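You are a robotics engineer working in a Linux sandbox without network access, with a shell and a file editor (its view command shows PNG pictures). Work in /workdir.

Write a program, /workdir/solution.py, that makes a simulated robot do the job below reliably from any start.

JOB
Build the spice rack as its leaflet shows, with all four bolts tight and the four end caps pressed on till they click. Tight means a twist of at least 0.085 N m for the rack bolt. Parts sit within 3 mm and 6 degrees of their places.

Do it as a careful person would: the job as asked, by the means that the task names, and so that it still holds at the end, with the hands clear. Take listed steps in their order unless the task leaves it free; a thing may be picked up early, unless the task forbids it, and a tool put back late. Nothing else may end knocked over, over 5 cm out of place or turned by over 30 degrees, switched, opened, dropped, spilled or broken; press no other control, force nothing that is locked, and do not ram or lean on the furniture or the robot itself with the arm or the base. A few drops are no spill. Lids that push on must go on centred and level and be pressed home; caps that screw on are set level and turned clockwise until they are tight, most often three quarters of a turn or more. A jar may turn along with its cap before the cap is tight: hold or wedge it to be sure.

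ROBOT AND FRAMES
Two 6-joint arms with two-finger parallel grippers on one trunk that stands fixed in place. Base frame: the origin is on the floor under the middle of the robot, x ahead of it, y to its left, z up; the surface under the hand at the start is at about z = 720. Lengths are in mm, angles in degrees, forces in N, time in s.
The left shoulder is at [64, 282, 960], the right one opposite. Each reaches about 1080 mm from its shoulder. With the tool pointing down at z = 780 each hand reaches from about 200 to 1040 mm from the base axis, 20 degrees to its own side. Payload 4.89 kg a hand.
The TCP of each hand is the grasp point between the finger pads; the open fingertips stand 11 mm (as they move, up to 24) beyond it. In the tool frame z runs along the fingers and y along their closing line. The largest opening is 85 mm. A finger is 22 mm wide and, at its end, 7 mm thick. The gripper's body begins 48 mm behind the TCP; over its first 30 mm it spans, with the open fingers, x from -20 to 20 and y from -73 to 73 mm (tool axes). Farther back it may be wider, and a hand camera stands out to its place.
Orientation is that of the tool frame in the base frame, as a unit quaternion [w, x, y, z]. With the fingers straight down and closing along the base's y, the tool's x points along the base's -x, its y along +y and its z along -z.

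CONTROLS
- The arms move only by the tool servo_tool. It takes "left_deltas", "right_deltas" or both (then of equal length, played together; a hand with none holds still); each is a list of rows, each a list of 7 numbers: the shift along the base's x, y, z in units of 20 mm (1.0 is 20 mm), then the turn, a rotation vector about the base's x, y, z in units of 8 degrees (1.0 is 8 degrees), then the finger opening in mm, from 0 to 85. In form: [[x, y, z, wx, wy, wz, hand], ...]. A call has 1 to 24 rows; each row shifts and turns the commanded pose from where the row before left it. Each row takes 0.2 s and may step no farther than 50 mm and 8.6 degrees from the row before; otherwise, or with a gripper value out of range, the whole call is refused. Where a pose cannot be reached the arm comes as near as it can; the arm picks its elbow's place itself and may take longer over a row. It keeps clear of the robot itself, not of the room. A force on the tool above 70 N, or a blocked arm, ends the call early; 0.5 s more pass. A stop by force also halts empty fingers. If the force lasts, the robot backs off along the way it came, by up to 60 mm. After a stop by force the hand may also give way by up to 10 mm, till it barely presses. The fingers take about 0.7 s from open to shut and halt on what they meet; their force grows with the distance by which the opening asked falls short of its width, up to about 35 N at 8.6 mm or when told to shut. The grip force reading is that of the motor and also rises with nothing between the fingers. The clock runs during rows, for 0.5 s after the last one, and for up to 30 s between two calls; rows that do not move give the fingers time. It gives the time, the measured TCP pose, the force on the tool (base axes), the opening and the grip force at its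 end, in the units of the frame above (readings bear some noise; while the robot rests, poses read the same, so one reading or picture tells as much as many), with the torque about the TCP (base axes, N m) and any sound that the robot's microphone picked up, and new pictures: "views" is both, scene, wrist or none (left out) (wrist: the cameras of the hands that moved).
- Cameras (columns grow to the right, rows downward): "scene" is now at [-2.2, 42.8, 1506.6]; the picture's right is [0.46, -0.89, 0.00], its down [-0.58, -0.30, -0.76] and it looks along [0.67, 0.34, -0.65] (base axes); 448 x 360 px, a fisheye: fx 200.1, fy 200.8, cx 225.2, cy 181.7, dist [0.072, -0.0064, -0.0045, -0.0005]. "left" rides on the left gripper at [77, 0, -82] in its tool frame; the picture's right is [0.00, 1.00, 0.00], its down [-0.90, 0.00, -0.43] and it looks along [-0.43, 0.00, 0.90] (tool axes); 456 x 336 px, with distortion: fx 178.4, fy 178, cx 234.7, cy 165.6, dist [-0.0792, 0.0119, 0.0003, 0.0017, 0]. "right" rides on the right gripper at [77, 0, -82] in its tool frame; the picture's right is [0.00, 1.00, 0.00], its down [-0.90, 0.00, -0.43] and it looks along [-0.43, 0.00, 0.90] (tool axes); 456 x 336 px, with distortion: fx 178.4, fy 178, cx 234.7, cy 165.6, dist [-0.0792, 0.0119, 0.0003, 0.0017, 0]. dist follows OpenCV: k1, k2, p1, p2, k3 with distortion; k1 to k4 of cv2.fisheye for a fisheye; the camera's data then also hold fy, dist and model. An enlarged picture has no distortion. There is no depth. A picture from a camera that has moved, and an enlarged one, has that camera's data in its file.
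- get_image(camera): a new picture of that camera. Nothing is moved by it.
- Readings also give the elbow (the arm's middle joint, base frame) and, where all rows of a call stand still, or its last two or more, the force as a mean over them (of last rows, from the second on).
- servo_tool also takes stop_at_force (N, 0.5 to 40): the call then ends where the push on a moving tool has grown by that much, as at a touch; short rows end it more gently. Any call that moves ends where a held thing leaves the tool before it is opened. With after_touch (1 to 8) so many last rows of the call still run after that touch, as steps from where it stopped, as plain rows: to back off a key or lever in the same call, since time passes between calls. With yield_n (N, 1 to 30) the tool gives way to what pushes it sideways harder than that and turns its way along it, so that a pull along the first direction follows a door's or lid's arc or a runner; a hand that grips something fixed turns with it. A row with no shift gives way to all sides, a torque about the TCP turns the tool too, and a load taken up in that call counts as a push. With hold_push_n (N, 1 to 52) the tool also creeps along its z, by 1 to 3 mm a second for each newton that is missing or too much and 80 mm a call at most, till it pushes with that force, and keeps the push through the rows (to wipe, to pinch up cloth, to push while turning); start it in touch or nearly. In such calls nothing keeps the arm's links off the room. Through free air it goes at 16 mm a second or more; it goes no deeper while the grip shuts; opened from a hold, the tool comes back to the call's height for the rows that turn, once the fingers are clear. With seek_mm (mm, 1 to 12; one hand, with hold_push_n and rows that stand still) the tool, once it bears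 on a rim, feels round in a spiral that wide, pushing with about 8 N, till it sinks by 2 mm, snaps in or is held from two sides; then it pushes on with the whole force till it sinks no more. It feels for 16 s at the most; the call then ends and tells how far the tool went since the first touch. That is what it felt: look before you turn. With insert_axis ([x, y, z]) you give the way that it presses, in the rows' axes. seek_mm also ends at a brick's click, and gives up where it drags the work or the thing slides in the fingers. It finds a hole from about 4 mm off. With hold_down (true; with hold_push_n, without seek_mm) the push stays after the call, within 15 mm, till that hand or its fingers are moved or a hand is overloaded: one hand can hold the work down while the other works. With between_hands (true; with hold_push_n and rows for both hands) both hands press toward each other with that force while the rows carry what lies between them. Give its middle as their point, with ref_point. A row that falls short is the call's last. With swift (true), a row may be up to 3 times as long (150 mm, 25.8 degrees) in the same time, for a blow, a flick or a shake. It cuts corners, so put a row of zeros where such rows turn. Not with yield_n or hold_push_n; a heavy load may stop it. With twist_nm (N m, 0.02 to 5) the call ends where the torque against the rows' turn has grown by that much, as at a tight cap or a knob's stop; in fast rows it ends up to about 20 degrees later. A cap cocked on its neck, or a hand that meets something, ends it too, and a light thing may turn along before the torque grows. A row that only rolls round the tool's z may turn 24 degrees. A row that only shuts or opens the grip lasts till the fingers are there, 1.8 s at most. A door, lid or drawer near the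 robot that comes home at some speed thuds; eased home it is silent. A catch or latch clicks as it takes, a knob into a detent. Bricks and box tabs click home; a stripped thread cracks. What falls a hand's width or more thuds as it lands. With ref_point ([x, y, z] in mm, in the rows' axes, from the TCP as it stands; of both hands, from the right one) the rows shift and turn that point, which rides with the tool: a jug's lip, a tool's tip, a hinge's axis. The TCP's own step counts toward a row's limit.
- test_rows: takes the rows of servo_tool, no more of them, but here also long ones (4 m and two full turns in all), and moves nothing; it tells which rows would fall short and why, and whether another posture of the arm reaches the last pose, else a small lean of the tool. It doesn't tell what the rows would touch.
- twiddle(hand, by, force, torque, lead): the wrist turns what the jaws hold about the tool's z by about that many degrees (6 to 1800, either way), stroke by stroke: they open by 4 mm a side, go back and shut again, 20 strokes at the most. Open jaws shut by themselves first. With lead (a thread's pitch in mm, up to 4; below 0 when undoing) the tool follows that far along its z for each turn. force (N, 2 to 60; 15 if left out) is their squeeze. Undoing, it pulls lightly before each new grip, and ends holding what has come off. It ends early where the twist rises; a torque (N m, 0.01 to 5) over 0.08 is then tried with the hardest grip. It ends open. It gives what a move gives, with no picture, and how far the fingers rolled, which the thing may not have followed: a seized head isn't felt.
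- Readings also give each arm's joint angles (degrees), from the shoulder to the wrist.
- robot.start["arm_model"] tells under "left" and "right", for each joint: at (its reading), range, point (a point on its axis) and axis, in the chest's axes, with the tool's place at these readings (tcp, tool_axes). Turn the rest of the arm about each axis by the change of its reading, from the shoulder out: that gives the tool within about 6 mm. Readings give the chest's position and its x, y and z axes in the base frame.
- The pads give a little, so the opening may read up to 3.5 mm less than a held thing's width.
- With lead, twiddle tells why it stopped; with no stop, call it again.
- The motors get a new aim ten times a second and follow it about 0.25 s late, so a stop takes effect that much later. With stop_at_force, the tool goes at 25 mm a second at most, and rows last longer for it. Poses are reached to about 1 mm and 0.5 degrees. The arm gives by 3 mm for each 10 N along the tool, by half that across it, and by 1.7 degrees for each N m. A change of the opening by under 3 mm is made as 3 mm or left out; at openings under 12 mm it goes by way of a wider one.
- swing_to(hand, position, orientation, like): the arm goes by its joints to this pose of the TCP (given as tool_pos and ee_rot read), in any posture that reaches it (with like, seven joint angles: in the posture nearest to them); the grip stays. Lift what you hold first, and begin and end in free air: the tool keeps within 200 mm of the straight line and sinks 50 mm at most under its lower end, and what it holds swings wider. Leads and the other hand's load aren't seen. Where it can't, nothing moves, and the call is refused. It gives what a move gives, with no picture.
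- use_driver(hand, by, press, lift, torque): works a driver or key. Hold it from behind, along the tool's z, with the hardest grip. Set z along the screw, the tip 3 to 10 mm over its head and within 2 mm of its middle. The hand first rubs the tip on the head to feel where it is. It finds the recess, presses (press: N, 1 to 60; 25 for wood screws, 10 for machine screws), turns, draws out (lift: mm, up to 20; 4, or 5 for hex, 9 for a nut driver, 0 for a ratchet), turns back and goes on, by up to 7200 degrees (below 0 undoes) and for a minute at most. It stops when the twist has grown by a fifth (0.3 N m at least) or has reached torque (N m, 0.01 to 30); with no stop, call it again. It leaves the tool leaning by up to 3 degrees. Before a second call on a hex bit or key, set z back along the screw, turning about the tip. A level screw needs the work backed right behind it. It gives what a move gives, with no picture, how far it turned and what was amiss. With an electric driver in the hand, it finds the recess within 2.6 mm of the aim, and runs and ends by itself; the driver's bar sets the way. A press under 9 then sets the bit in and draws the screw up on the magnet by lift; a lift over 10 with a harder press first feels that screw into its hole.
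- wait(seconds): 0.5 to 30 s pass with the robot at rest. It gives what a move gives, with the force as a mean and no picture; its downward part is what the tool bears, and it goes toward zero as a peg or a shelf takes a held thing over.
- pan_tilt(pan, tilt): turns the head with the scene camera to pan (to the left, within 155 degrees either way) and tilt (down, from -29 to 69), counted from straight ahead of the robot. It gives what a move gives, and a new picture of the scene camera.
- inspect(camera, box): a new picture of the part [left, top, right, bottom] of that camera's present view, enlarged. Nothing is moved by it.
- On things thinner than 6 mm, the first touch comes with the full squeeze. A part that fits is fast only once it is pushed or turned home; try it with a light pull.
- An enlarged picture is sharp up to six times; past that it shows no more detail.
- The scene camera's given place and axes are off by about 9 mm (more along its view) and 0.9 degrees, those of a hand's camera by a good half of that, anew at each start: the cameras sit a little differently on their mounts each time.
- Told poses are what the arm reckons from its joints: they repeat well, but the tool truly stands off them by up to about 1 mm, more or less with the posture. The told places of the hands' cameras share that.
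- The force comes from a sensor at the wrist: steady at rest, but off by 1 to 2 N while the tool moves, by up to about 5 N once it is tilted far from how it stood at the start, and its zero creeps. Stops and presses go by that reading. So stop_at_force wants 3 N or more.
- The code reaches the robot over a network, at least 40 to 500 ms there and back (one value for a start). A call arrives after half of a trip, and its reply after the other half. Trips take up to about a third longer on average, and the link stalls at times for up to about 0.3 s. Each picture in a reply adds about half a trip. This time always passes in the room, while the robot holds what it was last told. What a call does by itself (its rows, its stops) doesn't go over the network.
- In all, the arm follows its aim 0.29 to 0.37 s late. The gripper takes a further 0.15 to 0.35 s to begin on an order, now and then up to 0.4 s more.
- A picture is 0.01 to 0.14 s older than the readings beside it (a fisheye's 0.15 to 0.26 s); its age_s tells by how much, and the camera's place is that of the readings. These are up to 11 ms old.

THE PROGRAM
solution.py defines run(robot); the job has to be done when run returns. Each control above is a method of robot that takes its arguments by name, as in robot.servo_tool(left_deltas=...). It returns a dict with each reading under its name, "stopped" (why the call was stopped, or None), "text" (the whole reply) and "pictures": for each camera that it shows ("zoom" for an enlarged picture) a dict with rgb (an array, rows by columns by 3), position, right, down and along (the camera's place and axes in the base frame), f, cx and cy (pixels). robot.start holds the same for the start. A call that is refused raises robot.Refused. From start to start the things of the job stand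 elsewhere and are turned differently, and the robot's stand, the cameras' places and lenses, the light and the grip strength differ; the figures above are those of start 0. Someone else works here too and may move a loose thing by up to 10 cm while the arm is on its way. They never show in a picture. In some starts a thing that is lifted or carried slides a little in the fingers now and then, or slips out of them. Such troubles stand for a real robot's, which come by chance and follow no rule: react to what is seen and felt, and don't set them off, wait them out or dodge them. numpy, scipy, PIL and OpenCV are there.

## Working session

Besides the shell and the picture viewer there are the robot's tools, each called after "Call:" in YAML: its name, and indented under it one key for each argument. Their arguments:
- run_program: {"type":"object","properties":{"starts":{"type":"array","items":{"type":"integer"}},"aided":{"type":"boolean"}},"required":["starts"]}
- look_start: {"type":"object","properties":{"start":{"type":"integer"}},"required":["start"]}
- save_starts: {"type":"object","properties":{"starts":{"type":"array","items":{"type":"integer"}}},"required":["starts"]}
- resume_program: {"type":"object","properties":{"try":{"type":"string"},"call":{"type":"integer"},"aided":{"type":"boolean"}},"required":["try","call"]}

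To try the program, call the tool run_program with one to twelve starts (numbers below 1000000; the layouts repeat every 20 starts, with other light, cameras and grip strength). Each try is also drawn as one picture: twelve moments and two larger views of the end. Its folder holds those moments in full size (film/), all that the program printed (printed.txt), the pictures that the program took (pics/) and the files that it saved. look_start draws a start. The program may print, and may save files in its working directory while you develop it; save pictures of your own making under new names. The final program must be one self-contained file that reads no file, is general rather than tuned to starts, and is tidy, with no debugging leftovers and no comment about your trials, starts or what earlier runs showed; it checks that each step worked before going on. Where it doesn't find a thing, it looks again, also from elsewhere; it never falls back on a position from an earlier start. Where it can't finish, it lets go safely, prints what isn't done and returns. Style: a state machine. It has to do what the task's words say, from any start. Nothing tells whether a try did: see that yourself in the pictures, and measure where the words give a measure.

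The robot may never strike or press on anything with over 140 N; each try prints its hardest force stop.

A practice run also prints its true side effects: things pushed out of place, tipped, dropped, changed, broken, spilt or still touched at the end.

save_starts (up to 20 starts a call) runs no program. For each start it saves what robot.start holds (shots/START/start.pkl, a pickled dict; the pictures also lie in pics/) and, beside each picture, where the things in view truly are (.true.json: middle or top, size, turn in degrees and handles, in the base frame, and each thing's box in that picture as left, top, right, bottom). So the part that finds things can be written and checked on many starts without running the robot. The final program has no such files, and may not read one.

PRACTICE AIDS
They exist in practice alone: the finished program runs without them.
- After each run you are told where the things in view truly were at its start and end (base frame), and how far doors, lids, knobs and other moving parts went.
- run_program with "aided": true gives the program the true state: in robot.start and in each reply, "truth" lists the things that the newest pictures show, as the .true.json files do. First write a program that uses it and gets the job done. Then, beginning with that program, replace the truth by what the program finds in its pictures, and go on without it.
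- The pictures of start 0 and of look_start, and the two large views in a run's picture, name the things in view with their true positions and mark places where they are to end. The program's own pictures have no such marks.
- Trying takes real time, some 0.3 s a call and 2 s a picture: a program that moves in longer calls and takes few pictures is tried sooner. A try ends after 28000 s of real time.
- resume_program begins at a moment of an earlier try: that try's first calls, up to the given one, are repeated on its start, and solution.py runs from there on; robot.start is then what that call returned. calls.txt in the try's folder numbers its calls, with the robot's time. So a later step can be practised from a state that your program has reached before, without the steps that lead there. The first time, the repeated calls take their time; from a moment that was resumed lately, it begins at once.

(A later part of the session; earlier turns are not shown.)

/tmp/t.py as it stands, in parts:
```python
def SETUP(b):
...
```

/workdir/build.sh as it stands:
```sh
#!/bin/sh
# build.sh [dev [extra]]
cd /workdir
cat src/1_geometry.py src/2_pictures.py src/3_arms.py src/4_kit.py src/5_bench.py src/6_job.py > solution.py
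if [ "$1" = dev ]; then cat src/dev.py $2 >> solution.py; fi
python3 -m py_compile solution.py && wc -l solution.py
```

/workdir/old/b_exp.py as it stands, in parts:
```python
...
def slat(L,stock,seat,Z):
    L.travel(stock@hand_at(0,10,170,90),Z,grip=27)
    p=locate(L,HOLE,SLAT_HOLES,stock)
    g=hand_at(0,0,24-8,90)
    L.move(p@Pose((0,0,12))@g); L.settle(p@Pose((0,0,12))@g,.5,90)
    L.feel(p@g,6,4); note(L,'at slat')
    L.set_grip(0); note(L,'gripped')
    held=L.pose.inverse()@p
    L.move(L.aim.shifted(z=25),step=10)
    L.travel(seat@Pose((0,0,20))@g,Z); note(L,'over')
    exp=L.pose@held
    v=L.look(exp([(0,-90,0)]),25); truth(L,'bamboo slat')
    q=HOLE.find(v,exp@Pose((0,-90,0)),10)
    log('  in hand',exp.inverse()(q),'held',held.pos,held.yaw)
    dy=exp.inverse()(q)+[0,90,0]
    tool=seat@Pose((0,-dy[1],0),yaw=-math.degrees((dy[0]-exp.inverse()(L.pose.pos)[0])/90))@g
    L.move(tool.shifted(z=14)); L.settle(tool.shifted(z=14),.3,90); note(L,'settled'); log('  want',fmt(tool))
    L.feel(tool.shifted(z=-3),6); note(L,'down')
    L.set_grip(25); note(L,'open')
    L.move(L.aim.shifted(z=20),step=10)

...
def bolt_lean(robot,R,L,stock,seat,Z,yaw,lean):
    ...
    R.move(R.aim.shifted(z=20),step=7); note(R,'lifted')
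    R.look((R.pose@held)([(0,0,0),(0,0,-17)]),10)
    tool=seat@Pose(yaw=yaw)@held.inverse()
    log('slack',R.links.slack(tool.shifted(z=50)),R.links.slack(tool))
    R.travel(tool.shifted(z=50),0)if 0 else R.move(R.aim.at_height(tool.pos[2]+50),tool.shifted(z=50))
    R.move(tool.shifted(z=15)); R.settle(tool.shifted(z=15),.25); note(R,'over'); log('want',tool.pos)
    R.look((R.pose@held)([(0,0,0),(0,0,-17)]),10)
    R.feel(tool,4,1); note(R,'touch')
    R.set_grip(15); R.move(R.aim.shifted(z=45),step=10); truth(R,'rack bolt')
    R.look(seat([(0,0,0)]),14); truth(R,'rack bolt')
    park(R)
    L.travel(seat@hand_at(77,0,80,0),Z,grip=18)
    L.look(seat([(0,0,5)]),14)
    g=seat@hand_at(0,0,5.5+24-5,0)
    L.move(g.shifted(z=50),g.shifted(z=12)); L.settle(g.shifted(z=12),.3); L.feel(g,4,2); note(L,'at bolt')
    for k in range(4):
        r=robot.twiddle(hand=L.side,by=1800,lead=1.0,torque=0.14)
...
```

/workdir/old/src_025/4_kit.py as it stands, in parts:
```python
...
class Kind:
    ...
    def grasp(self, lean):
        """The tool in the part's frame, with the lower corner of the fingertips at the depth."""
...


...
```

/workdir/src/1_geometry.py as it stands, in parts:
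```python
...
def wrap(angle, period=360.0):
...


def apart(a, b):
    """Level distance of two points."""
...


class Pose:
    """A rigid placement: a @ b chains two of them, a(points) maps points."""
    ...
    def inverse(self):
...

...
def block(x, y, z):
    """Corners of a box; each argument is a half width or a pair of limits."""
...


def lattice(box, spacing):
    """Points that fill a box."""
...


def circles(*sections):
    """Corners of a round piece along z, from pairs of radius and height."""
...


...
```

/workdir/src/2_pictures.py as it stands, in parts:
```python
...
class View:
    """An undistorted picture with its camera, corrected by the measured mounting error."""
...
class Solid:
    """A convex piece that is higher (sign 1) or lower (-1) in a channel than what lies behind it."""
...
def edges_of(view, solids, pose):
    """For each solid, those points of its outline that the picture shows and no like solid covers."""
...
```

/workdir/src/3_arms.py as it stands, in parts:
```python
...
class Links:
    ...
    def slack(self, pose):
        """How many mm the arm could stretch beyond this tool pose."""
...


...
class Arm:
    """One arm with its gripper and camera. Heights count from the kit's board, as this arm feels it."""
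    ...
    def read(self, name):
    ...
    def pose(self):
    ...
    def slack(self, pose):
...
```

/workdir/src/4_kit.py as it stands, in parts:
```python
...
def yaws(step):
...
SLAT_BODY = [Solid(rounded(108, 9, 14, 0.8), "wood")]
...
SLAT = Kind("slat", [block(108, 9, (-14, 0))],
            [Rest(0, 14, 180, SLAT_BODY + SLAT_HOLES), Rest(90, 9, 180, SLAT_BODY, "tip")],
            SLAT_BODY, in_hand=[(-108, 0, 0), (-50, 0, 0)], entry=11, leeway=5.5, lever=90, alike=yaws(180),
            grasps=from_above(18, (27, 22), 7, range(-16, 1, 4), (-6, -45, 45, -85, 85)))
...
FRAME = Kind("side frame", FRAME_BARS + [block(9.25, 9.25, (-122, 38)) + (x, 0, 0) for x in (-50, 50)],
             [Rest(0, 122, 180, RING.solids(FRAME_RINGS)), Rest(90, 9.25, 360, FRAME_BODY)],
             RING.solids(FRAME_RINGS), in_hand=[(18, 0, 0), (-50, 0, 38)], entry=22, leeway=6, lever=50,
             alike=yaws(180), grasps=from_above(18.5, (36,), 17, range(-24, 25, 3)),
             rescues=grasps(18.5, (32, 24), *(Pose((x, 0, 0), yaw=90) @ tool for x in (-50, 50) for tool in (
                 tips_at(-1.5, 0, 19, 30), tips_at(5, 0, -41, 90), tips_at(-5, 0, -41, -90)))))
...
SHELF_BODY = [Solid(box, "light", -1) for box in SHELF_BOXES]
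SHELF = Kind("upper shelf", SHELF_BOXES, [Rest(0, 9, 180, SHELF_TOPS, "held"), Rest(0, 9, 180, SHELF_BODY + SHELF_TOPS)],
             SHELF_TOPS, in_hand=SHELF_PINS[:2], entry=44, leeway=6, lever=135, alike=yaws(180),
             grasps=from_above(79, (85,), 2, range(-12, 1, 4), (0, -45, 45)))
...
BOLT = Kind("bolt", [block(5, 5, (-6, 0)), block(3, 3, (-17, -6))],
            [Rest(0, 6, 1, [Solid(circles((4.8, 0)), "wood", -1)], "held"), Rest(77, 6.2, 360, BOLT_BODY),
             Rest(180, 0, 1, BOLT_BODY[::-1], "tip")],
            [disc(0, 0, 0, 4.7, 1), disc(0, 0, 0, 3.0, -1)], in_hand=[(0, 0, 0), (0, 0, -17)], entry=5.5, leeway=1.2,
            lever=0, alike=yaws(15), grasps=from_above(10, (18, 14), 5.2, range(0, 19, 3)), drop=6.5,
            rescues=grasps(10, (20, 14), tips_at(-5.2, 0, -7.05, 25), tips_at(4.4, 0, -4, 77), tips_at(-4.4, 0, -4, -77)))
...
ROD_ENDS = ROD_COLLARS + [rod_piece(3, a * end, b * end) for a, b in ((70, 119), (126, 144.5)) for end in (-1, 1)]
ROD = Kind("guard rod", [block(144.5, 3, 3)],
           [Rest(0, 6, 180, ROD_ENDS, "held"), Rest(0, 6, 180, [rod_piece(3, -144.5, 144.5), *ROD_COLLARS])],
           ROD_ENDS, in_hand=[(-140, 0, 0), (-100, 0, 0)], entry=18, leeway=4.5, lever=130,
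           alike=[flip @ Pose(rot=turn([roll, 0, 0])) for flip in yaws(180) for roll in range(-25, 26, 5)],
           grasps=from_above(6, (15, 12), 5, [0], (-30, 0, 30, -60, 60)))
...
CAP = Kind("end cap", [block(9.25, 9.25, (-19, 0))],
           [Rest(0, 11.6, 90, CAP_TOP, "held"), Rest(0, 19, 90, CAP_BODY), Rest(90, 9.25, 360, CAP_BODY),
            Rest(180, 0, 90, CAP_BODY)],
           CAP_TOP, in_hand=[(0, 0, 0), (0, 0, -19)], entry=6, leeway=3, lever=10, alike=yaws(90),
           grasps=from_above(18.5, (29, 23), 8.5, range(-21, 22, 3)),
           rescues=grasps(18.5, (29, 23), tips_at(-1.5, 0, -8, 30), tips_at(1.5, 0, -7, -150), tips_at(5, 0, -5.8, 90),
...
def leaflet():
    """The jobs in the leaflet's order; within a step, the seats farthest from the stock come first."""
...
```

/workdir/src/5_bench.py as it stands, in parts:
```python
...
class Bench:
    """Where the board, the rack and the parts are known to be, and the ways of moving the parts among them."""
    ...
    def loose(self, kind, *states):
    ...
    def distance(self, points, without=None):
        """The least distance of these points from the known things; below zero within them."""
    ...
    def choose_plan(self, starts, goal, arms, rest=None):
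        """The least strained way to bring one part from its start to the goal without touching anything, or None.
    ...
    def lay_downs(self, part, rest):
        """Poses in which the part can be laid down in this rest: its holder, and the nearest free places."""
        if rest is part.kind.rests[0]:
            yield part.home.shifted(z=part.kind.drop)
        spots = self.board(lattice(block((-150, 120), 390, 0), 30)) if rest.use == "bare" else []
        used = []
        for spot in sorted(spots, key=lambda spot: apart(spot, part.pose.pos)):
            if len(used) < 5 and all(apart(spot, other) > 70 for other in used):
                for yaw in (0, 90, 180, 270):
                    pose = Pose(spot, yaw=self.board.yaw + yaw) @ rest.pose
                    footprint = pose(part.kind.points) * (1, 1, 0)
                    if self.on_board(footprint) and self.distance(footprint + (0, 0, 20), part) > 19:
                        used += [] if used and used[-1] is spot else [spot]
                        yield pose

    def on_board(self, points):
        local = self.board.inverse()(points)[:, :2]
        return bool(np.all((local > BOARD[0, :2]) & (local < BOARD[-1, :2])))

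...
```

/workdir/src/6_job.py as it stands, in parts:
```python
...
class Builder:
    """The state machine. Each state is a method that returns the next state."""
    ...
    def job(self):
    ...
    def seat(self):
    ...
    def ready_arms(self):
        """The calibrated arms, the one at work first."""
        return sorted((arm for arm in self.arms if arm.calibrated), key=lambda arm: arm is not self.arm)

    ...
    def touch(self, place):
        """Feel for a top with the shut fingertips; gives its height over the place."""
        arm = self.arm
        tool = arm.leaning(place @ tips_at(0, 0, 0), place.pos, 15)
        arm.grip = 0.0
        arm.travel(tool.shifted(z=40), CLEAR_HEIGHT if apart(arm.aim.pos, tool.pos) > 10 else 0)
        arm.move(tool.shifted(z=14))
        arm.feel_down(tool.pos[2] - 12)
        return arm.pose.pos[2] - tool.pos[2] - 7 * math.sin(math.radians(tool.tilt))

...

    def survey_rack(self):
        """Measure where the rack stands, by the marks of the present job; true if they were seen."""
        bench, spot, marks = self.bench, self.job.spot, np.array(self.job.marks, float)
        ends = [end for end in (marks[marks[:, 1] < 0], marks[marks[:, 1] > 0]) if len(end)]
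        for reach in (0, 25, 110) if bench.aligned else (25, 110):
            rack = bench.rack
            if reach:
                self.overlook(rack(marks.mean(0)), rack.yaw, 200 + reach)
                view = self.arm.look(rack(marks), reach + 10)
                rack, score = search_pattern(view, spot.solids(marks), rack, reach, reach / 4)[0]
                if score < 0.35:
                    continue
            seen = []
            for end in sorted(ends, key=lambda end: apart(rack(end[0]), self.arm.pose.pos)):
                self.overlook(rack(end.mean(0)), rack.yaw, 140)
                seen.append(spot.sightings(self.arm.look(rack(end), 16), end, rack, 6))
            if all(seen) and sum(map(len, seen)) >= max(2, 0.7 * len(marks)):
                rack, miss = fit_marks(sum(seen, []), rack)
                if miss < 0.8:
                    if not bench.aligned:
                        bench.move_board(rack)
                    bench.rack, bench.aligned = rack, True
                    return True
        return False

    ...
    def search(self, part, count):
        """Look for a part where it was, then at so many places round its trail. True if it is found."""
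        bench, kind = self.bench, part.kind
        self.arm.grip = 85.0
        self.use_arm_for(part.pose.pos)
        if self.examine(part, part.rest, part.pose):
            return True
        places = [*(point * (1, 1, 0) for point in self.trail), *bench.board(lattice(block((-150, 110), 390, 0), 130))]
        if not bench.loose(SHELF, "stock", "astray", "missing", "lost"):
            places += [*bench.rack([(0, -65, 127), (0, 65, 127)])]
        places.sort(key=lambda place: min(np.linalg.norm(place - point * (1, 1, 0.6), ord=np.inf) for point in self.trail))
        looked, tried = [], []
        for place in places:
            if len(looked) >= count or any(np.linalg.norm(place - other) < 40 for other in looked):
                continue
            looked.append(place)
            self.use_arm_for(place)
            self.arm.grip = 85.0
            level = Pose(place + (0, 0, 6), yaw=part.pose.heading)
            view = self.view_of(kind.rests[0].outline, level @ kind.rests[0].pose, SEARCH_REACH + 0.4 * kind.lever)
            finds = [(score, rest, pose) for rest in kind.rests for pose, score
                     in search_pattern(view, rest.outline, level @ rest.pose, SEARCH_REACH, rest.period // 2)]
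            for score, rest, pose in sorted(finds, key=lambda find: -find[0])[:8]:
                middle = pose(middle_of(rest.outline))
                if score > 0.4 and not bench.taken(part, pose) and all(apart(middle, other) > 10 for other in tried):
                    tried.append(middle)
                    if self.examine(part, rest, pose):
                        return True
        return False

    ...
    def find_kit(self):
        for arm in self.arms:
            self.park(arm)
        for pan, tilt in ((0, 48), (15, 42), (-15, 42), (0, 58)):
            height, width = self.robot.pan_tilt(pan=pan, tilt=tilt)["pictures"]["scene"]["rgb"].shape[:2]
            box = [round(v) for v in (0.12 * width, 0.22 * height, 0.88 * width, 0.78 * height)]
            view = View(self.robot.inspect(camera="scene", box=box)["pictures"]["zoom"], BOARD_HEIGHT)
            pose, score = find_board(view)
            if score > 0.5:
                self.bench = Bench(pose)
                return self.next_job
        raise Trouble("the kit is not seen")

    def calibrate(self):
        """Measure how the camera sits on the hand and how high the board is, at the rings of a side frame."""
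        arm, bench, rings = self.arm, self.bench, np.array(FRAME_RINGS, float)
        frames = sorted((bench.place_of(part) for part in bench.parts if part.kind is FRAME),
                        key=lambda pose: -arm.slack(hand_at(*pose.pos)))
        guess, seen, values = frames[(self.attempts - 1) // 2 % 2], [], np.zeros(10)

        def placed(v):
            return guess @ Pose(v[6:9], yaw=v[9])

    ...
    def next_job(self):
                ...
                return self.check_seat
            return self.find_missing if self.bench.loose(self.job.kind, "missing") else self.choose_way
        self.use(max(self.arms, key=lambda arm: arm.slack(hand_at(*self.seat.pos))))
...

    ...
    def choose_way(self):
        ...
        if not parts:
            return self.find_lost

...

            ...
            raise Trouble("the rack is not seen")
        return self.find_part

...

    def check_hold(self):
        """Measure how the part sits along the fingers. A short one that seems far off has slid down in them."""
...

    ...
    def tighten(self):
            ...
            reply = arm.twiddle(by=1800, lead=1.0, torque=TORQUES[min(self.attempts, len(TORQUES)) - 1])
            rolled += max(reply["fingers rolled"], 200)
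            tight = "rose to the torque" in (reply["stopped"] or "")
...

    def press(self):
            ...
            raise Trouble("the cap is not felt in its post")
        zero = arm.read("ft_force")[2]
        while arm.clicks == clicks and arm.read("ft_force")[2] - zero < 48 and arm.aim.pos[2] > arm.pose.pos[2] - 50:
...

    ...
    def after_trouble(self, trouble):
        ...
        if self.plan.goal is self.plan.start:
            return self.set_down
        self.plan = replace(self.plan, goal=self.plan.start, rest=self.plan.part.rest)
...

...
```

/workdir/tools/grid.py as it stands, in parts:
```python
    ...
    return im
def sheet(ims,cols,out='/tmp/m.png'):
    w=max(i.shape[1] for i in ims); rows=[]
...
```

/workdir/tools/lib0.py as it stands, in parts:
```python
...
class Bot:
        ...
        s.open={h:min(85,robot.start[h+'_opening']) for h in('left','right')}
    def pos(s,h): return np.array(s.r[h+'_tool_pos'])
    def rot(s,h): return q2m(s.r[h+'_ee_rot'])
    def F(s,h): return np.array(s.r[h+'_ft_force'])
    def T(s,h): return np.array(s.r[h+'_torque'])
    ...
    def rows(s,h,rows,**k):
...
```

```bash
cd /workdir && python3 - <<'E'
p='src/6_job.py'; s=open(p).read()
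s=s.replace("min(np.linalg.norm(place - point * (1, 1, 0.6), ord=np.inf) for point in self.trail))","min(apart(place, point) for point in self.trail))")
open(p,'w').write(s)
p='src/5_bench.py'; s=open(p).read()
a=s.index('        spots = self.board(lattice'); b=s.index('    def on_board')
s=s[:a]+'''        spots, used = self.board(lattice(block((-150, 120), 390, 0), 30)) if rest.use == "bare" else [], []
        for spot in sorted(spots, key=lambda spot: apart(spot, part.pose.pos)):
            if len(used) < 5 and all(apart(spot, other) > 70 for other in used):
                poses = (Pose(spot, yaw=self.board.yaw) @ turned @ rest.pose for turned in yaws(90))
                if poses := [pose for pose in poses if self.is_free(pose(part.kind.points) * (1, 1, 0), part)]:
                    used.append(spot)
                    yield from poses

    def is_free(self, footprint, part):
        return self.on_board(footprint) and self.distance(footprint + (0, 0, 20), part) > 19

'''+s[b:]
open(p,'w').write(s)
E
cat > src/dev.py <<'E'


# ================================================================ development wrapper (never in the final file)
import pickle, time as _time, os, traceback
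np.set_printoptions(precision=2, suppress=True, linewidth=200)
_LOG = open('log.txt', 'w')
_S = {'time': 0, 'truth': [], 'n': 0, 'b': None, 'state': '', 'pic': 0, 'marks': ''}
_NAMES = {'slat': 'bamboo slat', 'side frame': 'side frame', 'upper shelf': 'upper shelf', 'bolt': 'rack bolt', 'guard rod': 'guard rod', 'end cap': 'end cap'}
_MID = {'slat': -7, 'side frame': -42, 'upper shelf': 3.3, 'bolt': -8.5, 'guard rod': 0, 'end cap': -9.3}
def log(*a): print('%4.0f #%d' % (_S['time'], _S['n']), *a, file=_LOG, flush=True)
def fmt(p): return '%s h%.2f' % (p.pos, p.heading) if p is not None else 'None'
def tru(kind, pose):
    c = pose((0, 0, _MID[kind.name])) + (0, 0, 735)
    ts = [t for t in _S['truth'] if t['name'] == _NAMES[kind.name]]
    if not ts: return ''
    t = min(ts, key=lambda t: np.linalg.norm(np.array(t['centre']) - c))
    return 'T-d %s yaw %s tilt %s' % (np.round(np.array(t['centre']) - c, 1), t['yaw'], t['tilt'])
class _Robot:
    def __init__(s, r): s.r = r; s.start = r.start; s.Refused = r.Refused
    def __getattr__(s, name):
        f = getattr(s.r, name)
        def call(**k):
            rep = f(**k); _S['n'] += 1
            _S['time'] = rep.get('time', _S['time'])
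            if rep.get('truth') and name == 'inspect': _S['truth'] = rep['truth']
            if 'heard' in rep.get('text', ''): log('   ', [l for l in rep['text'].split('\n') if 'heard' in l])
            if name == 'twiddle': log('    twiddle', rep['fingers rolled'], rep['strokes'], rep['stopped'], rep[k['hand'] + '_tool_pos'], rep[k['hand'] + '_ft_force'])
            elif rep.get('stopped') and 'as much as was asked' not in rep['stopped']: log('    STOP', rep['stopped'][:150])
            if name == 'inspect':
                _S['pic'] += 1; rep['pictures']['zoom']['n'] = _S['pic']
            return rep
        return call
def _wrap(cls, name, after):
    f = getattr(cls, name)
    def g(self, *a, **k):
        before = self.held if cls is Builder else None
        r = f(self, *a, **k); after(self, r, a, before); return r
    g.__name__ = name
    setattr(cls, name, g)
_fo = fit_outline
_REC = []
def _pr(p): return (p.pos, p.rot)
def fit_outline(views, solids, guess, reach):
    r = _fo(views, solids, guess, reach); _S['fit'] = r
    b = _S['b']; kind = b.job.kind
    rest = next((k for k, x in enumerate(kind.rests) if x.outline is solids), None)
    _REC.append(dict(pics=[v.picture['n'] for v in views], state=_S['state'], kind=kind.name, rest=rest, cams=[_pr(v.camera) for v in views], guess=_pr(guess), reach=reach, fit=_pr(r.pose), share=r.share, score=r.score, truth=tru(kind, r.pose)))
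    if len(views) > 1: _S.setdefault('fits', []).append((r.score, r.share, rest))
    return r
_fm = fit_marks
def fit_marks(pairs, pose):
    r = _fm(pairs, pose); _S['marks'] = 'n%d miss %.2f' % (len(pairs), r[1]); return r
_fb = find_board
def find_board(view):
    r = _fb(view); log('board', fmt(r[0]), '%.2f' % r[1]); return r
_sp = search_pattern
def search_pattern(view, solids, guess, reach, turns):
    r = _sp(view, solids, guess, reach, turns)
    if _S['state'] != 'calibrate': log('      pattern p%d r%d' % (view.picture['n'], reach), *('%.2f%s' % (s, p.pos[:2].round()) for p, s in r[:3 if reach > 30 else 1]))
    return r
_wrap(Builder, 'survey_rack', lambda s, r, a, b: log('  rack', r, fmt(s.bench.rack), _S['marks'], 'tilt %.0f' % s.arm.pose.tilt))
_wrap(Builder, 'measure', lambda s, r, a, b: log('  measure', a[0].name, 'p%d' % _S['pic'], fmt(a[2].inverse() @ r.pose), 'share %.2f' % r.share, tru(a[0], r.pose)))
_wrap(Builder, 'check_hold', lambda s, r, a, b: log('  hold', 'p%d' % _S['pic'], (b.inverse() @ s.held).pos, 'share %.2f' % _S['fit'].share, 'raw', (b.inverse() @ s.arm.pose.inverse() @ _S['fit'].pose).pos, tru(s.job.kind, s.arm.pose @ s.held)))
def _examined(s, r, a, b):
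    best = {}
    for sc, sh, rest in sorted(_S.pop('fits', [])): best[rest] = '%.2f/%.2f' % (sc, sh)
    p = a[0]
    log('  examine p%d' % _S['pic'], r, best, *((fmt(p.pose), 'rest', p.kind.rests.index(p.rest), 'tilt %.1f' % (180 - p.pose.tilt), tru(p.kind, p.pose)) if r else (a[2].pos,)), 'cpu %.0f' % _time.process_time())
_wrap(Builder, 'examine', _examined)
_wrap(Builder, 'touch', lambda s, r, a, b: log('  touch %.2f' % r))
_wrap(Builder, 'calibrate', lambda s, r, a, b: log('  mount', s.arm.side, s.arm.mount, 'level %.2f' % s.arm.level, fmt(s.bench.board)))
def _planned(s, r, a, b):
    p = s.plan
    if not p: return log('  no plan')
    log('  plan', p.arm.side, 'o%d c%d' % (p.grasp.opening, p.grasp.cost), *('y%.0f t%.0f s%.0f' % (t.yaw, t.tilt, p.arm.slack(t)) for t in (p.start @ p.grasp.tool, p.goal @ p.grasp.tool)), *(('rest', p.part.kind.rests.index(p.rest), fmt(p.goal)) if p.rest else ()), 'cpu %.0f' % _time.process_time())
_wrap(Builder, 'find_part', _planned)
def _feel(s, r, a, b):
    if _S['state'] in ('insert', 'set_down', 'drag'):
        log('    feel', r, 'gap %.1f' % (s.pose.pos[2] - a[0] - 3), 'o', s.read('opening'), 'F', s.read('ft_force'), 'T', s.read('torque'))
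_wrap(Arm, 'feel_down', _feel)
def _settled(s, r, a, b):
    if _S['state'] == 'insert': log('    settled', (s.pose.pos - a[0].pos)[:2], '%.2f' % wrap(s.pose.yaw - a[0].yaw))
_wrap(Arm, 'settle', _settled)
def run(robot):
    r = _Robot(robot)
    b = _S['b'] = Builder(r)
    state = b.find_kit
    try:
        if 'SETUP' in globals(): state = SETUP(b) or state
        while state:
            _S['state'] = state.__name__
            if state.__name__ == 'next_job' and b.jobs:
                log('JOB', b.job.action, b.job.kind.name, b.job.seat.pos, 'attempt', b.attempts + 1)
                if 'STOP_AT' in globals() and STOP_AT(b): break
            if state.__name__ in ('drag', 'find_missing', 'find_lost', 'set_down', 'finish'): log(' ', state.__name__)
            try:
                state = (HOOK(b, state) if 'HOOK' in globals() else None) or state
                _S['state'] = state.__name__
                state = state()
            except (Trouble, robot.Refused) as trouble:
                log('TROUBLE in', _S['state'], trouble)
                if isinstance(trouble, Slipped): log('    at', fmt(b.arm.pose), 'from', b.plan.start.pos, 'to', b.plan.goal.pos)
                state = b.after_trouble(trouble)
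    except Exception:
        log(traceback.format_exc()); raise
    finally:
        pickle.dump(_REC, open('rec.pkl', 'wb'))
        log('END jobs left', len(b.jobs), 'cpu %.0f' % _time.process_time())
E
cat > tools/off.py <<'E'
"""offline helpers"""
import json,glob,pickle,sys,os
for f in ('1_geometry','2_pictures','3_arms','4_kit','5_bench','6_job'): exec(open('/workdir/src/%s.py'%f).read())
np.set_printoptions(precision=2,suppress=True,linewidth=200)
KINDS={k.name:k for k in (SLAT,FRAME,SHELF,BOLT,ROD,CAP)}
def load(f):
    p=json.load(open(f+'.json')); p={k:(np.array(v) if isinstance(v,list) else v) for k,v in p.items()}
    p['rgb']=cv2.imread(f+'.png')[...,::-1].copy(); return p
def zooms(run): return sorted((f[:-4] for f in glob.glob(run+'/pics/*_zoom.png')),key=lambda f:int(os.path.basename(f).split('_')[0]))
def recs(run):
    z=zooms(run); out=pickle.load(open(run+'/rec.pkl','rb'))
    for r in out:
        if 'pic' in r: r['pics']=[r['pic']]; r['cams']=[r['cam']]
        r['files']=[z[p-1] for p in r['pics']]; r['run']=run
    return out
def views_of(r):
    out=[]
    for f,c in zip(r['files'],r['cams']):
        v=View(load(f),735.); v.camera=Pose(*c); out.append(v)
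    return out
def solids_of(r):
    k=KINDS[r['kind']]; return k.on_rack if r.get('rest') is None else k.rests[r['rest']].outline
def overlay(view,solids,pose,text='',s=1.0,gamma=.7):
    im=(255*(view.picture['rgb']/255.)**gamma).astype(np.uint8); im=cv2.resize(im,None,fx=s,fy=s)
    for _,_,px,_ in edges_of(view,solids,pose):
        for u in (px+.5)*s-.5: cv2.circle(im,(int(u[0]*16),int(u[1]*16)),14,(255,0,0),-1,cv2.LINE_AA,4)
    cv2.putText(im,text,(2,12),0,.42,(255,255,0)); return im
def sheet(ims,cols,out='/tmp/m.png'):
    w=max(i.shape[1] for i in ims); rows=[]
    for k in range(0,len(ims),cols):
        h=max(i.shape[0] for i in ims[k:k+cols]); R=np.zeros((h+2,(w+2)*cols,3),np.uint8)
        for j,i in enumerate(ims[k:k+cols]): R[:i.shape[0],j*(w+2):j*(w+2)+i.shape[1]]=i
        rows.append(R)
    cv2.imwrite(out,np.vstack(rows)[...,::-1])
E
cat > tools/show.py <<'E'
#!/usr/bin/env python3
"""show.py run cols scale pics...  (with the fitted outline where there is one)"""
exec(open('/workdir/tools/off.py').read())
run=glob.glob('/workdir/runs/'+sys.argv[1]+'*')[0]; z=zooms(run); R=recs(run); ims=[]
for p in map(int,sys.argv[4:]):
    rs=[r for r in R if p in r['pics']]
    if rs:
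        r=max(rs,key=lambda r:r['score'])
        ims.append(overlay(views_of(r)[r['pics'].index(p)],solids_of(r),Pose(*r['fit']),'p%d %s r%s %.2f'%(p,r['state'],r['rest'],r['share']),float(sys.argv[3])))
    else: ims.append(overlay(View(load(z[p-1]),735.),[],None,'p%d'%p,float(sys.argv[3])))
sheet(ims,int(sys.argv[2]))
E
cat > /tmp/reg.py <<'E'
exec(open('/workdir/tools/off.py').read())
import time,collections
D=collections.defaultdict(list)
for run in ('024_start10','024_start4','024_start9'):
    for r in recs('/workdir/runs/'+run):
        if r['state'] not in('find_part','check_seat') or r['share']<.6: continue
        k=KINDS[r['kind']]; so=k.rests[0].outline if r['state']=='find_part' else k.on_rack
        reach=7 if r['state']=='find_part' else 5
        t=time.time(); f=fit_outline(views_of(r),so,Pose(*r['guess']),(reach,reach,0,0,0,min(10,math.degrees(reach/k.lever)) if k.lever else 0))
        d=Pose(*r['fit']).inverse()@f.pose
        D[k.name,r['state']].append((abs(d.pos[0]),abs(d.pos[1]),abs(d.heading),r['share']-f.share,time.time()-t))
for k,v in D.items(): print(k,np.max(v,0))
# planner speed
st=pickle.load(open('/workdir/shots/9/start.pkl','rb'))
class R: start=st
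arms=[Arm(R,'left'),Arm(R,'right')]
for c in ((810,-70),(610,130),(760,130),(810,80)):
    b=Bench(Pose((*c,0))); out=[]; t=time.time()
    for j in leaflet():
        if j.action!='fit': continue
        p=b.choose_plan({x:x.pose for x in b.loose(j.kind,'stock')},b.rack@j.seat,arms)
        out.append('%s%s%.0f/%d'%(j.kind.name[0],p.arm.side[0].upper(),(p.goal@p.grasp.tool).tilt,p.grasp.cost) if p else 'NONE'); p.part.seat=j.seat
    print(c,*out,'%.1fs'%(time.time()-t))
E
python3 /tmp/reg.py
```

```text
('slat', 'find_part') [0.38 0.34 0.16 0.2  0.07]
('slat', 'check_seat') [0.29 0.07 0.05 0.   0.04]
('side frame', 'find_part') [0.04 0.02 0.04 0.   0.04]
('side frame', 'check_seat') [0.02 0.03 0.09 0.   0.03]
('upper shelf', 'find_part') [0.02 0.01 0.01 0.   0.03]
('upper shelf', 'check_seat') [0.04 0.01 0.01 0.   0.04]
('bolt', 'find_part') [0.04 0.04 0.   0.   0.04]
('bolt', 'check_seat') [0.03 0.04 0.   0.02 0.02]
('guard rod', 'find_part') [ 0.12  0.06  0.05 -0.03  0.12]
('guard rod', 'check_seat') [ 0.33  0.33  0.36 -0.    0.09]
('end cap', 'find_part') [0.03 0.04 0.24 0.03 0.03]
('end cap', 'check_seat') [0.04 0.04 0.27 0.   0.03]
(810, -70) sR0/0 sL0/0 sL0/0 sL24/0 sL0/0 uR0/0 bR6/0 bR0/0 bR0/0 bR0/0 sL12/0 sL0/0 gR0/0 gR0/0 eR15/0 eR0/0 eR0/0 eR0/0 0.9s
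(610, 130) sL0/0 sL0/0 sL0/0 sL0/0 sL0/0 uL0/0 bL0/0 bL0/0 bR0/0 bR0/0 sL0/0 sL0/0 gL0/0 gL0/0 eL0/0 eL0/0 eL0/0 eL0/0 1.1s
(760, 130) sL0/0 sL0/0 sL0/0 sL0/0 sL0/0 uL0/0 bL0/0 bL0/0 bL0/0 bR0/0 sL0/0 sL0/0 gL0/0 gL0/0 eL0/0 eL0/0 eL0/0 eR0/0 1.0s
(810, 80) sL0/0 sL0/0 sL0/0 sL3/0 sL0/0 uL0/0 bL6/0 bL9/0 bR0/0 bR0/0 sL0/0 sL0/0 gL0/0 gR0/0 eL0/0 eL3/0 eR3/0 eR0/0 0.9s
```

```bash
cd /workdir && cat > /tmp/h.py <<'E'
exec(open('/workdir/tools/off.py').read())
R=[r for run in ('024_start10','024_start4','024_start9','024_start7') for r in recs('/workdir/runs/'+run) if r['state']=='find_part' and r['kind']=='slat' and r['share']>.6]
for ch in ('wood','light'):
  for rad in (2.9,3.1,3.3,3.5):
    so=SLAT_BODY+[Solid(circles((rad,0))+(x,0,0),ch,-1) for x in(-90,90)]
    F=[fit_outline(views_of(r),so,Pose(*r['guess']),(7,7,0,0,0,4)) for r in R]
    d=np.array([(Pose(*r['fit']).inverse()@f.pose).pos for r,f in zip(R,F)])
    print(ch,rad,np.mean([(f.share,f.score) for f in F],0),min(f.share for f in F),d.mean(0),d.std(0))
E
python3 /tmp/h.py
```

```text
wood 2.9 [0.93 1.75] 0.8690476190476191 [-0.02  0.04 -0.  ] [0.11 0.11 0.  ]
wood 3.1 [0.89 1.7 ] 0.8333333333333334 [-0.09 -0.03 -0.  ] [0.14 0.12 0.  ]
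wood 3.3 [0.86 1.65] 0.7976190476190477 [-0.12 -0.12 -0.  ] [0.22 0.12 0.  ]
wood 3.5 [0.85 1.62] 0.7857142857142857 [-0.1  -0.18 -0.  ] [0.28 0.1  0.  ]
light 2.9 [0.99 2.03] 0.9464285714285714 [ 0.01  0.13 -0.  ] [0.04 0.05 0.  ]
light 3.1 [1.   2.11] 0.9761904761904762 [ 0.02  0.11 -0.  ] [0.04 0.05 0.  ]
light 3.3 [1.   2.16] 0.9880952380952381 [ 0.01  0.11 -0.  ] [0.04 0.04 0.  ]
light 3.5 [1.   2.18] 0.9881656804733728 [-0.    0.11 -0.  ] [0.05 0.04 0.  ]
```

```bash
cd /workdir && sed -i 's/^SLAT_HOLES = .*/SLAT_HOLES = [disc(x, 0, 0, 3.5, -1) for x in (-90, 90)]/' src/4_kit.py && ./build.sh dev
```

```text
1628 solution.py
```

Call:
run_program:
  starts: [13,9]

```text
start 13: the program ran to its end; ended at 1600 s after 558 calls; force stops 0; side effects: none; picture: runs/026_start13/film.png
truly, at the start (base frame, mm): bamboo slat middle [645.0, 375.0, 748.0], turned -90.0 degrees; bamboo slat middle [681.0, 375.0, 748.0], turned -90.0 degrees; bamboo slat middle [717.0, 375.0, 748.0], turned -90.0 degrees; bamboo slat middle [753.0, 375.0, 748.0], turned -90.0 degrees; bamboo slat middle [789.0, 375.0, 748.0], turned -90.0 degrees; side frame middle [882.0, 430.0, 815.0], turned -90.0 degrees; guard rod middle [790.0, -120.0, 754.0], turned 0.0 degrees; side frame middle [882.0, 340.0, 815.0], turned -90.0 degrees; guard rod middle [790.0, -160.0, 754.0], turned 0.0 degrees; upper shelf middle [670.0, 80.0, 755.0], turned -90.0 degrees; end cap middle [655.0, -222.0, 748.0], turned -90.0 degrees; rack bolt middle [685.0, -285.0, 749.0], turned -90.0 degrees; end cap middle [703.0, -222.0, 748.0], turned -90.0 degrees; rack bolt middle [720.0, -285.0, 749.0], turned -90.0 degrees; end cap middle [751.0, -222.0, 748.0], turned -90.0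 degrees; end cap middle [799.0, -222.0, 748.0], turned -90.0 degrees
truly, at the end (base frame, mm): bamboo slat middle [843.0, 80.0, 755.0], turned -90.0 degrees; bamboo slat middle [809.0, 81.0, 755.0], turned -90.0 degrees; bamboo slat middle [775.0, 80.0, 755.0], turned -90.0 degrees; bamboo slat middle [827.0, 79.0, 880.0], turned -90.0 degrees; bamboo slat middle [793.0, 80.0, 880.0], turned -90.0 degrees; side frame middle [809.0, 215.0, 823.0], turned -90.0 degrees; guard rod middle [759.0, 80.0, 891.0], turned 90.0 degrees; side frame middle [809.0, -55.0, 823.0], turned -90.0 degrees; guard rod middle [860.0, 81.0, 891.0], turned -90.0 degrees; upper shelf middle [810.0, 79.0, 871.0], turned -90.0 degrees; end cap middle [859.0, 215.0, 906.0], turned -90.0 degrees; rack bolt middle [791.0, 215.0, 865.0], turned -53.0 degrees; end cap middle [759.0, 215.0, 906.0], turned -90.0 degrees; rack bolt middle [827.0, -55.0, 865.0], turned -105.0 degrees; end cap middle [859.0, -54.0, 906.0], turned -90.0 degrees; rack bolt middle [791.0, -55.0, 865.0], turned -118.0 degrees
the spice rack is built

start 9: the program ran to its end; ended at 1650 s after 591 calls; force stops 0; side effects: none; picture: runs/026_start9/film.png
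truly, at the start (base frame, mm): bamboo slat middle [645.0, 225.0, 748.0], turned -90.0 degrees; bamboo slat middle [681.0, 225.0, 748.0], turned -90.0 degrees; bamboo slat middle [717.0, 225.0, 748.0], turned -90.0 degrees; bamboo slat middle [753.0, 225.0, 748.0], turned -90.0 degrees; bamboo slat middle [789.0, 225.0, 748.0], turned -90.0 degrees; side frame middle [882.0, 280.0, 815.0], turned -90.0 degrees; guard rod middle [790.0, -270.0, 754.0], turned 0.0 degrees; side frame middle [882.0, 190.0, 815.0], turned -90.0 degrees; guard rod middle [790.0, -310.0, 754.0], turned 0.0 degrees; upper shelf middle [670.0, -70.0, 755.0], turned -90.0 degrees; rack bolt middle [650.0, -435.0, 749.0], turned -90.0 degrees; end cap middle [655.0, -372.0, 748.0], turned -90.0 degrees; rack bolt middle [685.0, -435.0, 749.0], turned -90.0 degrees; end cap middle [703.0, -372.0, 748.0], turned -90.0 degrees; rack bolt middle [720.0, -435.0, 749.0], turned -90.0 degrees; end cap middle [751.0, -372.0, 748.0], turned -90.0 degrees
truly, at the end (base frame, mm): bamboo slat middle [843.0, -70.0, 755.0], turned -90.0 degrees; bamboo slat middle [810.0, -70.0, 755.0], turned 90.0 degrees; bamboo slat middle [776.0, -70.0, 755.0], turned -90.0 degrees; bamboo slat middle [827.0, -69.0, 880.0], turned -90.0 degrees; bamboo slat middle [794.0, -69.0, 880.0], turned 90.0 degrees; side frame middle [811.0, -205.0, 823.0], turned -90.0 degrees; guard rod middle [760.0, -70.0, 891.0], turned 90.0 degrees; side frame middle [810.0, 64.0, 823.0], turned -90.0 degrees; guard rod middle [860.0, -70.0, 891.0], turned 90.0 degrees; upper shelf middle [811.0, -70.0, 871.0], turned -90.0 degrees; rack bolt middle [829.0, -205.0, 865.0], turned -115.0 degrees; rack bolt middle [793.0, -205.0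, 865.0], turned -118.0 degrees; end cap middle [761.0, -205.0, 906.0], turned -90.0 degrees
trouble: the part left the fingers
trouble: 85.2 is not a number from 0 to 85
the spice rack is built
```

```bash
cd /workdir && grep -n -B2 -A32 "TROUBLE" runs/026_start9/log.txt | cut -c1-190 | head -70; grep -h "twiddle\|touch" runs/026_start*/log.txt | cut -c1-200
```

```text
50- 288 #159   plan right o85 c0 y90 t0 s225 y90 t0 s83 cpu 7
51- 299 #163     STOP stopped in row 5 (right hand): the held thing left the tool; the commanded pose is now the measured one
52: 299 #163 TROUBLE in pick the part left the fingers
53- 299 #163     at [669.6 -70.1  53.5] h-89.84 from [669.61 -70.06  17.  ] to [809.81 -70.13 133.  ]
54- 302 #165 JOB fit upper shelf [  0.   0. 133.] attempt 2
55- 302 #165   find_missing
56- 307 #167       pattern p47 r16 0.77[669. -70.]
57- 307 #167       pattern p47 r16 0.28[670. -74.]
58- 317 #173   examine p50 True {0: '2.19/0.99'} [669.66 -70.14  16.36] h90.04 rest 0 tilt 0.1  cpu 9
59- 317 #173 JOB fit upper shelf [  0.   0. 133.] attempt 3
60- 322 #177   rack True [809.84 -69.92   0.  ] h-0.26 n4 miss 0.08 tilt 0
61- 325 #179   measure upper shelf p53 [0.   0.16 0.  ] h-0.00 share 1.00 
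62- 325 #179   plan right o85 c0 y90 t0 s226 y90 t0 s83 cpu 9
63- 341 #187   hold p54 [0. 0. 0.] share 0.82 raw [0.66 0.   0.  ] 
64- 344 #189     settled [-0.34  0.07] 0.10
65- 352 #191     feel True gap -0.7 o 78.9 F [-0.8, -0.1, -2.5] T [0.05, -0.12, 0.01]
66- 359 #195   measure upper shelf p55 [-0.14 -0.48  0.  ] h-0.06 share 1.00 
67- 359 #195 JOB fit bolt [ 18.  135.  144.6] attempt 1
68- 363 #199   rack True [810.   -69.95   0.  ] h-0.16 n4 miss 0.23 tilt 10
69- 367 #201   measure bolt p58 [ 0.19 -0.7   0.  ] h0.00 share 1.00 
70- 367 #201   plan right o18 c0 y-0 t6 s366 y30 t6 s26 cpu 9
71- 380 #207   hold p59 [0.6 0.  0. ] share 0.96 raw [0.6 0.  0. ] 
72- 383 #209     settled [0.05 0.22] -0.47
73- 385 #210     feel False gap -0.6 o 8.4 F [-0.9, -0.1, 5.7] T [-0.1, -0.05, -0.02]
74- 391 #214   measure bolt p60 [-0.65  0.05  0.  ] h0.00 share 0.73 
75- 391 #214 JOB fit bolt [-18.  135.  144.6] attempt 1
76- 395 #218   rack True [809.23 -69.8    0.  ] h0.22 n4 miss 0.27 tilt 0
77- 399 #220   measure bolt p63 [-0.38 -0.99  0.  ] h0.00 share 1.00 
78- 399 #220   plan right o18 c0 y-0 t0 s304 y0 t0 s29 cpu 9
79- 417 #230   hold p64 [ 0.24 -0.   -0.  ] share 0.68 raw [ 0.24 -0.   -0.  ] 
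80- 422 #234     settled [ 0.21 -0.13] -0.10
81- 424 #235     feel True gap -0.5 o 8.4 F [1.1, 0.4, -0.2] T [-0.03, 0.07, 0.0]
82- 428 #239   measure bolt p65 [1.17 0.2  0.  ] h0.00 share 0.77 
83- 428 #239 JOB fit bolt [  18.  -135.   144.6] attempt 1
84- 433 #243   rack True [809.17 -69.78   0.  ] h0.09 n4 miss 0.21 tilt 0
--
108- 690 #310   measure bolt p81 [-0.05 -1.2   0.  ] h0.00 share 0.57 
109- 786 #314     twiddle 1070.0 7 None [789.7, 65.2, 898.4] [0.2, -0.2, -0.9]
110: 786 #314 TROUBLE in tighten 85.2 is not a number from 0 to 85
111- 788 #316 JOB tighten bolt [-18.  135.  144.6] attempt 3
112- 797 #321   rack True [810.35 -69.29   0.  ] h0.32 n4 miss 0.21 tilt 22
113- 799 #323   measure bolt p84 [-0.49 -0.71  0.  ] h0.00 share 0.68 
114- 806 #326   touch -2.90
115- 879 #334     twiddle 1070.0 7 None [790.3, 64.6, 894.0] [0.1, -0.8, -0.9]
116- 900 #335     twiddle 9.0 2 the twist at the wrist rose to the torque asked for [789.8, 64.9, 894.5] [0.8, -0.3, -0.8]
117- 908 #339   touch -6.20
118- 910 #340 JOB tighten bolt [  18.  -135.   144.6] attempt 1
119- 922 #345   rack True [810.17 -70.82   0.  ] h0.40 n4 miss 0.21 tilt 10
120- 925 #347   measure bolt p87 [-1.01 -0.46  0.  ] h0.00 share 0.88 
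121- 994 #352     twiddle 1050.0 7 None [827.5, -206.4, 896.2] [0.0, 0.8, 0.1]
122-1055 #354     twiddle 890.0 6 None [828.5, -206.0, 894.0] [-0.6, 0.1, 0.1]
123-1090 #356     twiddle 229.0 4 the twist at the wrist rose to the torque asked for [828.7, -205.9, 893.2] [-0.8, 0.3, -0.2]
124-1099 #360   touch -6.00
125-1100 #361 JOB tighten bolt [ -18.  -135.   144.6] attempt 1
126-1104 #365   rack True [810.7  -70.46   0.  ] h0.26 n4 miss 0.30 tilt 10
127-1107 #367   measure bolt p90 [-0.7  -0.55  0.  ] h0.00 share 0.86 
128-1174 #371     twiddle 1050.0 7 None [791.5, -206.0, 896.3] [-0.2, -0.1, -0.3]
129-1235 #373     twiddle 900.0 6 None [792.4, -205.8, 893.4] [-1.4, 0.1, -0.2]
130-1269 #374     twiddle 220.0 4 the twist at the wrist rose to the torque asked for [791.8, -206.5, 893.4] [-0.2, 0.5, -0.2]
131-1277 #378   touch -5.90
132-1279 #379 JOB fit slat [ 17.   0. 152.] attempt 1
133-1291 #384   rack True [810.44 -69.21   0.  ] h0.24 n4 miss 0.14 tilt 24
134-1294 #386   measure slat p93 [-0.43 -0.16  0.  ] h0.06 share 1.00 
135-1294 #386   plan left o27 c0 y90 t12 s219 y90 t12 s21 cpu 12
136-1309 #392   hold p94 [0. 0. 0.] share 1.00 raw [0.54 0.   0.  ] 
137-1310 #393     settled [-0.16  0.25] -0.08
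138-1313 #394     feel False gap -0.1 o 18.0 F [0.8, -1.2, 3.4] T [0.18, 0.05, 0.01]
139-1320 #398   measure slat p95 [0.9  0.66 0.  ] h-0.03 share 1.00 
140-1320 #398 JOB fit slat [-17.   0. 152.] attempt 1
141-1324 #402   rack True [810.68 -69.04   0.  ] h0.20 n2 miss 0.11 tilt 20
 569 #285     twiddle 1060.0 7 None [827.1, 215.9, 897.7] [0.5, 0.0, 0.5]
 631 #287     twiddle 900.0 6 None [826.7, 216.5, 894.5] [1.2, -0.2, 0.7]
 666 #289     twiddle 203.0 4 the twist at the wrist rose to the torque asked for [826.9, 215.9, 893.9] [0.4, 0.2, -0.1]
 674 #293   touch -5.80
 749 #303     twiddle 1060.0 7 None [790.6, 215.4, 895.9] [0.6, -0.2, 0.5]
 810 #304     twiddle 900.0 6 None [791.8, 215.3, 894.3] [0.4, -0.1, 0.6]
 844 #305     twiddle 203.0 4 the twist at the wrist rose to the torque asked for [791.2, 215.4, 893.8] [0.7, -0.2, 0.8]
 852 #309   touch -6.00
 938 #323     twiddle 1030.0 7 None [829.3, -53.9, 895.3] [0.2, -0.5, -0.5]
 998 #324     twiddle 900.0 6 None [829.7, -52.6, 894.6] [0.2, -0.5, -0.3]
1034 #326     twiddle 229.0 4 the twist at the wrist rose to the torque asked for [828.6, -54.2, 894.4] [0.4, 0.2, -0.2]
1043 #330   touch -6.00
1118 #340     twiddle 1030.0 7 None [792.1, -53.9, 895.7] [0.4, -0.1, -0.2]
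1179 #341     twiddle 900.0 6 None [791.3, -55.1, 894.9] [1.0, 0.3, 0.0]
1215 #343     twiddle 229.0 4 the twist at the wrist rose to the torque asked for [791.0, -55.0, 894.2] [0.3, 0.2, -0.4]
1224 #347   touch -5.90
1486 #486   touch 0.20
1498 #495   touch 0.40
1574 #542   touch 0.30
1588 #552   touch 0.20
 580 #297     twiddle 1070.0 7 None [827.4, 65.3, 896.0] [0.1, 0.4, -0.8]
 640 #298     twiddle 900.0 6 None [827.6, 64.6, 893.9] [-0.2, -0.4, -0.8]
 674 #299     twiddle 236.0 4 the twist at the wrist rose to the torque asked for [828.2, 65.5, 894.2] [-0.3, -0.2, -1.0]
 682 #303   touch -6.20
 786 #314     twiddle 1070.0 7 None [789.7, 65.2, 898.4] [0.2, -0.2, -0.9]
 806 #326   touch -2.90
 879 #334     twiddle 1070.0 7 None [790.3, 64.6, 894.0] [0.1, -0.8, -0.9]
 900 #335     twiddle 9.0 2 the twist at the wrist rose to the torque asked for [789.8, 64.9, 894.5] [0.8, -0.3, -0.8]
 908 #339   touch -6.20
 994 #352     twiddle 1050.0 7 None [827.5, -206.4, 896.2] [0.0, 0.8, 0.1]
1055 #354     twiddle 890.0 6 None [828.5, -206.0, 894.0] [-0.6, 0.1, 0.1]
1090 #356     twiddle 229.0 4 the twist at the wrist rose to the torque asked for [828.7, -205.9, 893.2] [-0.8, 0.3, -0.2]
1099 #360   touch -6.00
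1174 #371     twiddle 1050.0 7 None [791.5, -206.0, 896.3] [-0.2, -0.1, -0.3]
1235 #373     twiddle 900.0 6 None [792.4, -205.8, 893.4] [-1.4, 0.1, -0.2]
1269 #374     twiddle 220.0 4 the twist at the wrist rose to the torque asked for [791.8, -206.5, 893.4] [-0.2, 0.5, -0.2]
1277 #378   touch -5.90
1527 #508   touch 0.20
1539 #517   touch -0.00
1628 #576   touch 0.20
1639 #584   touch 0.20
```

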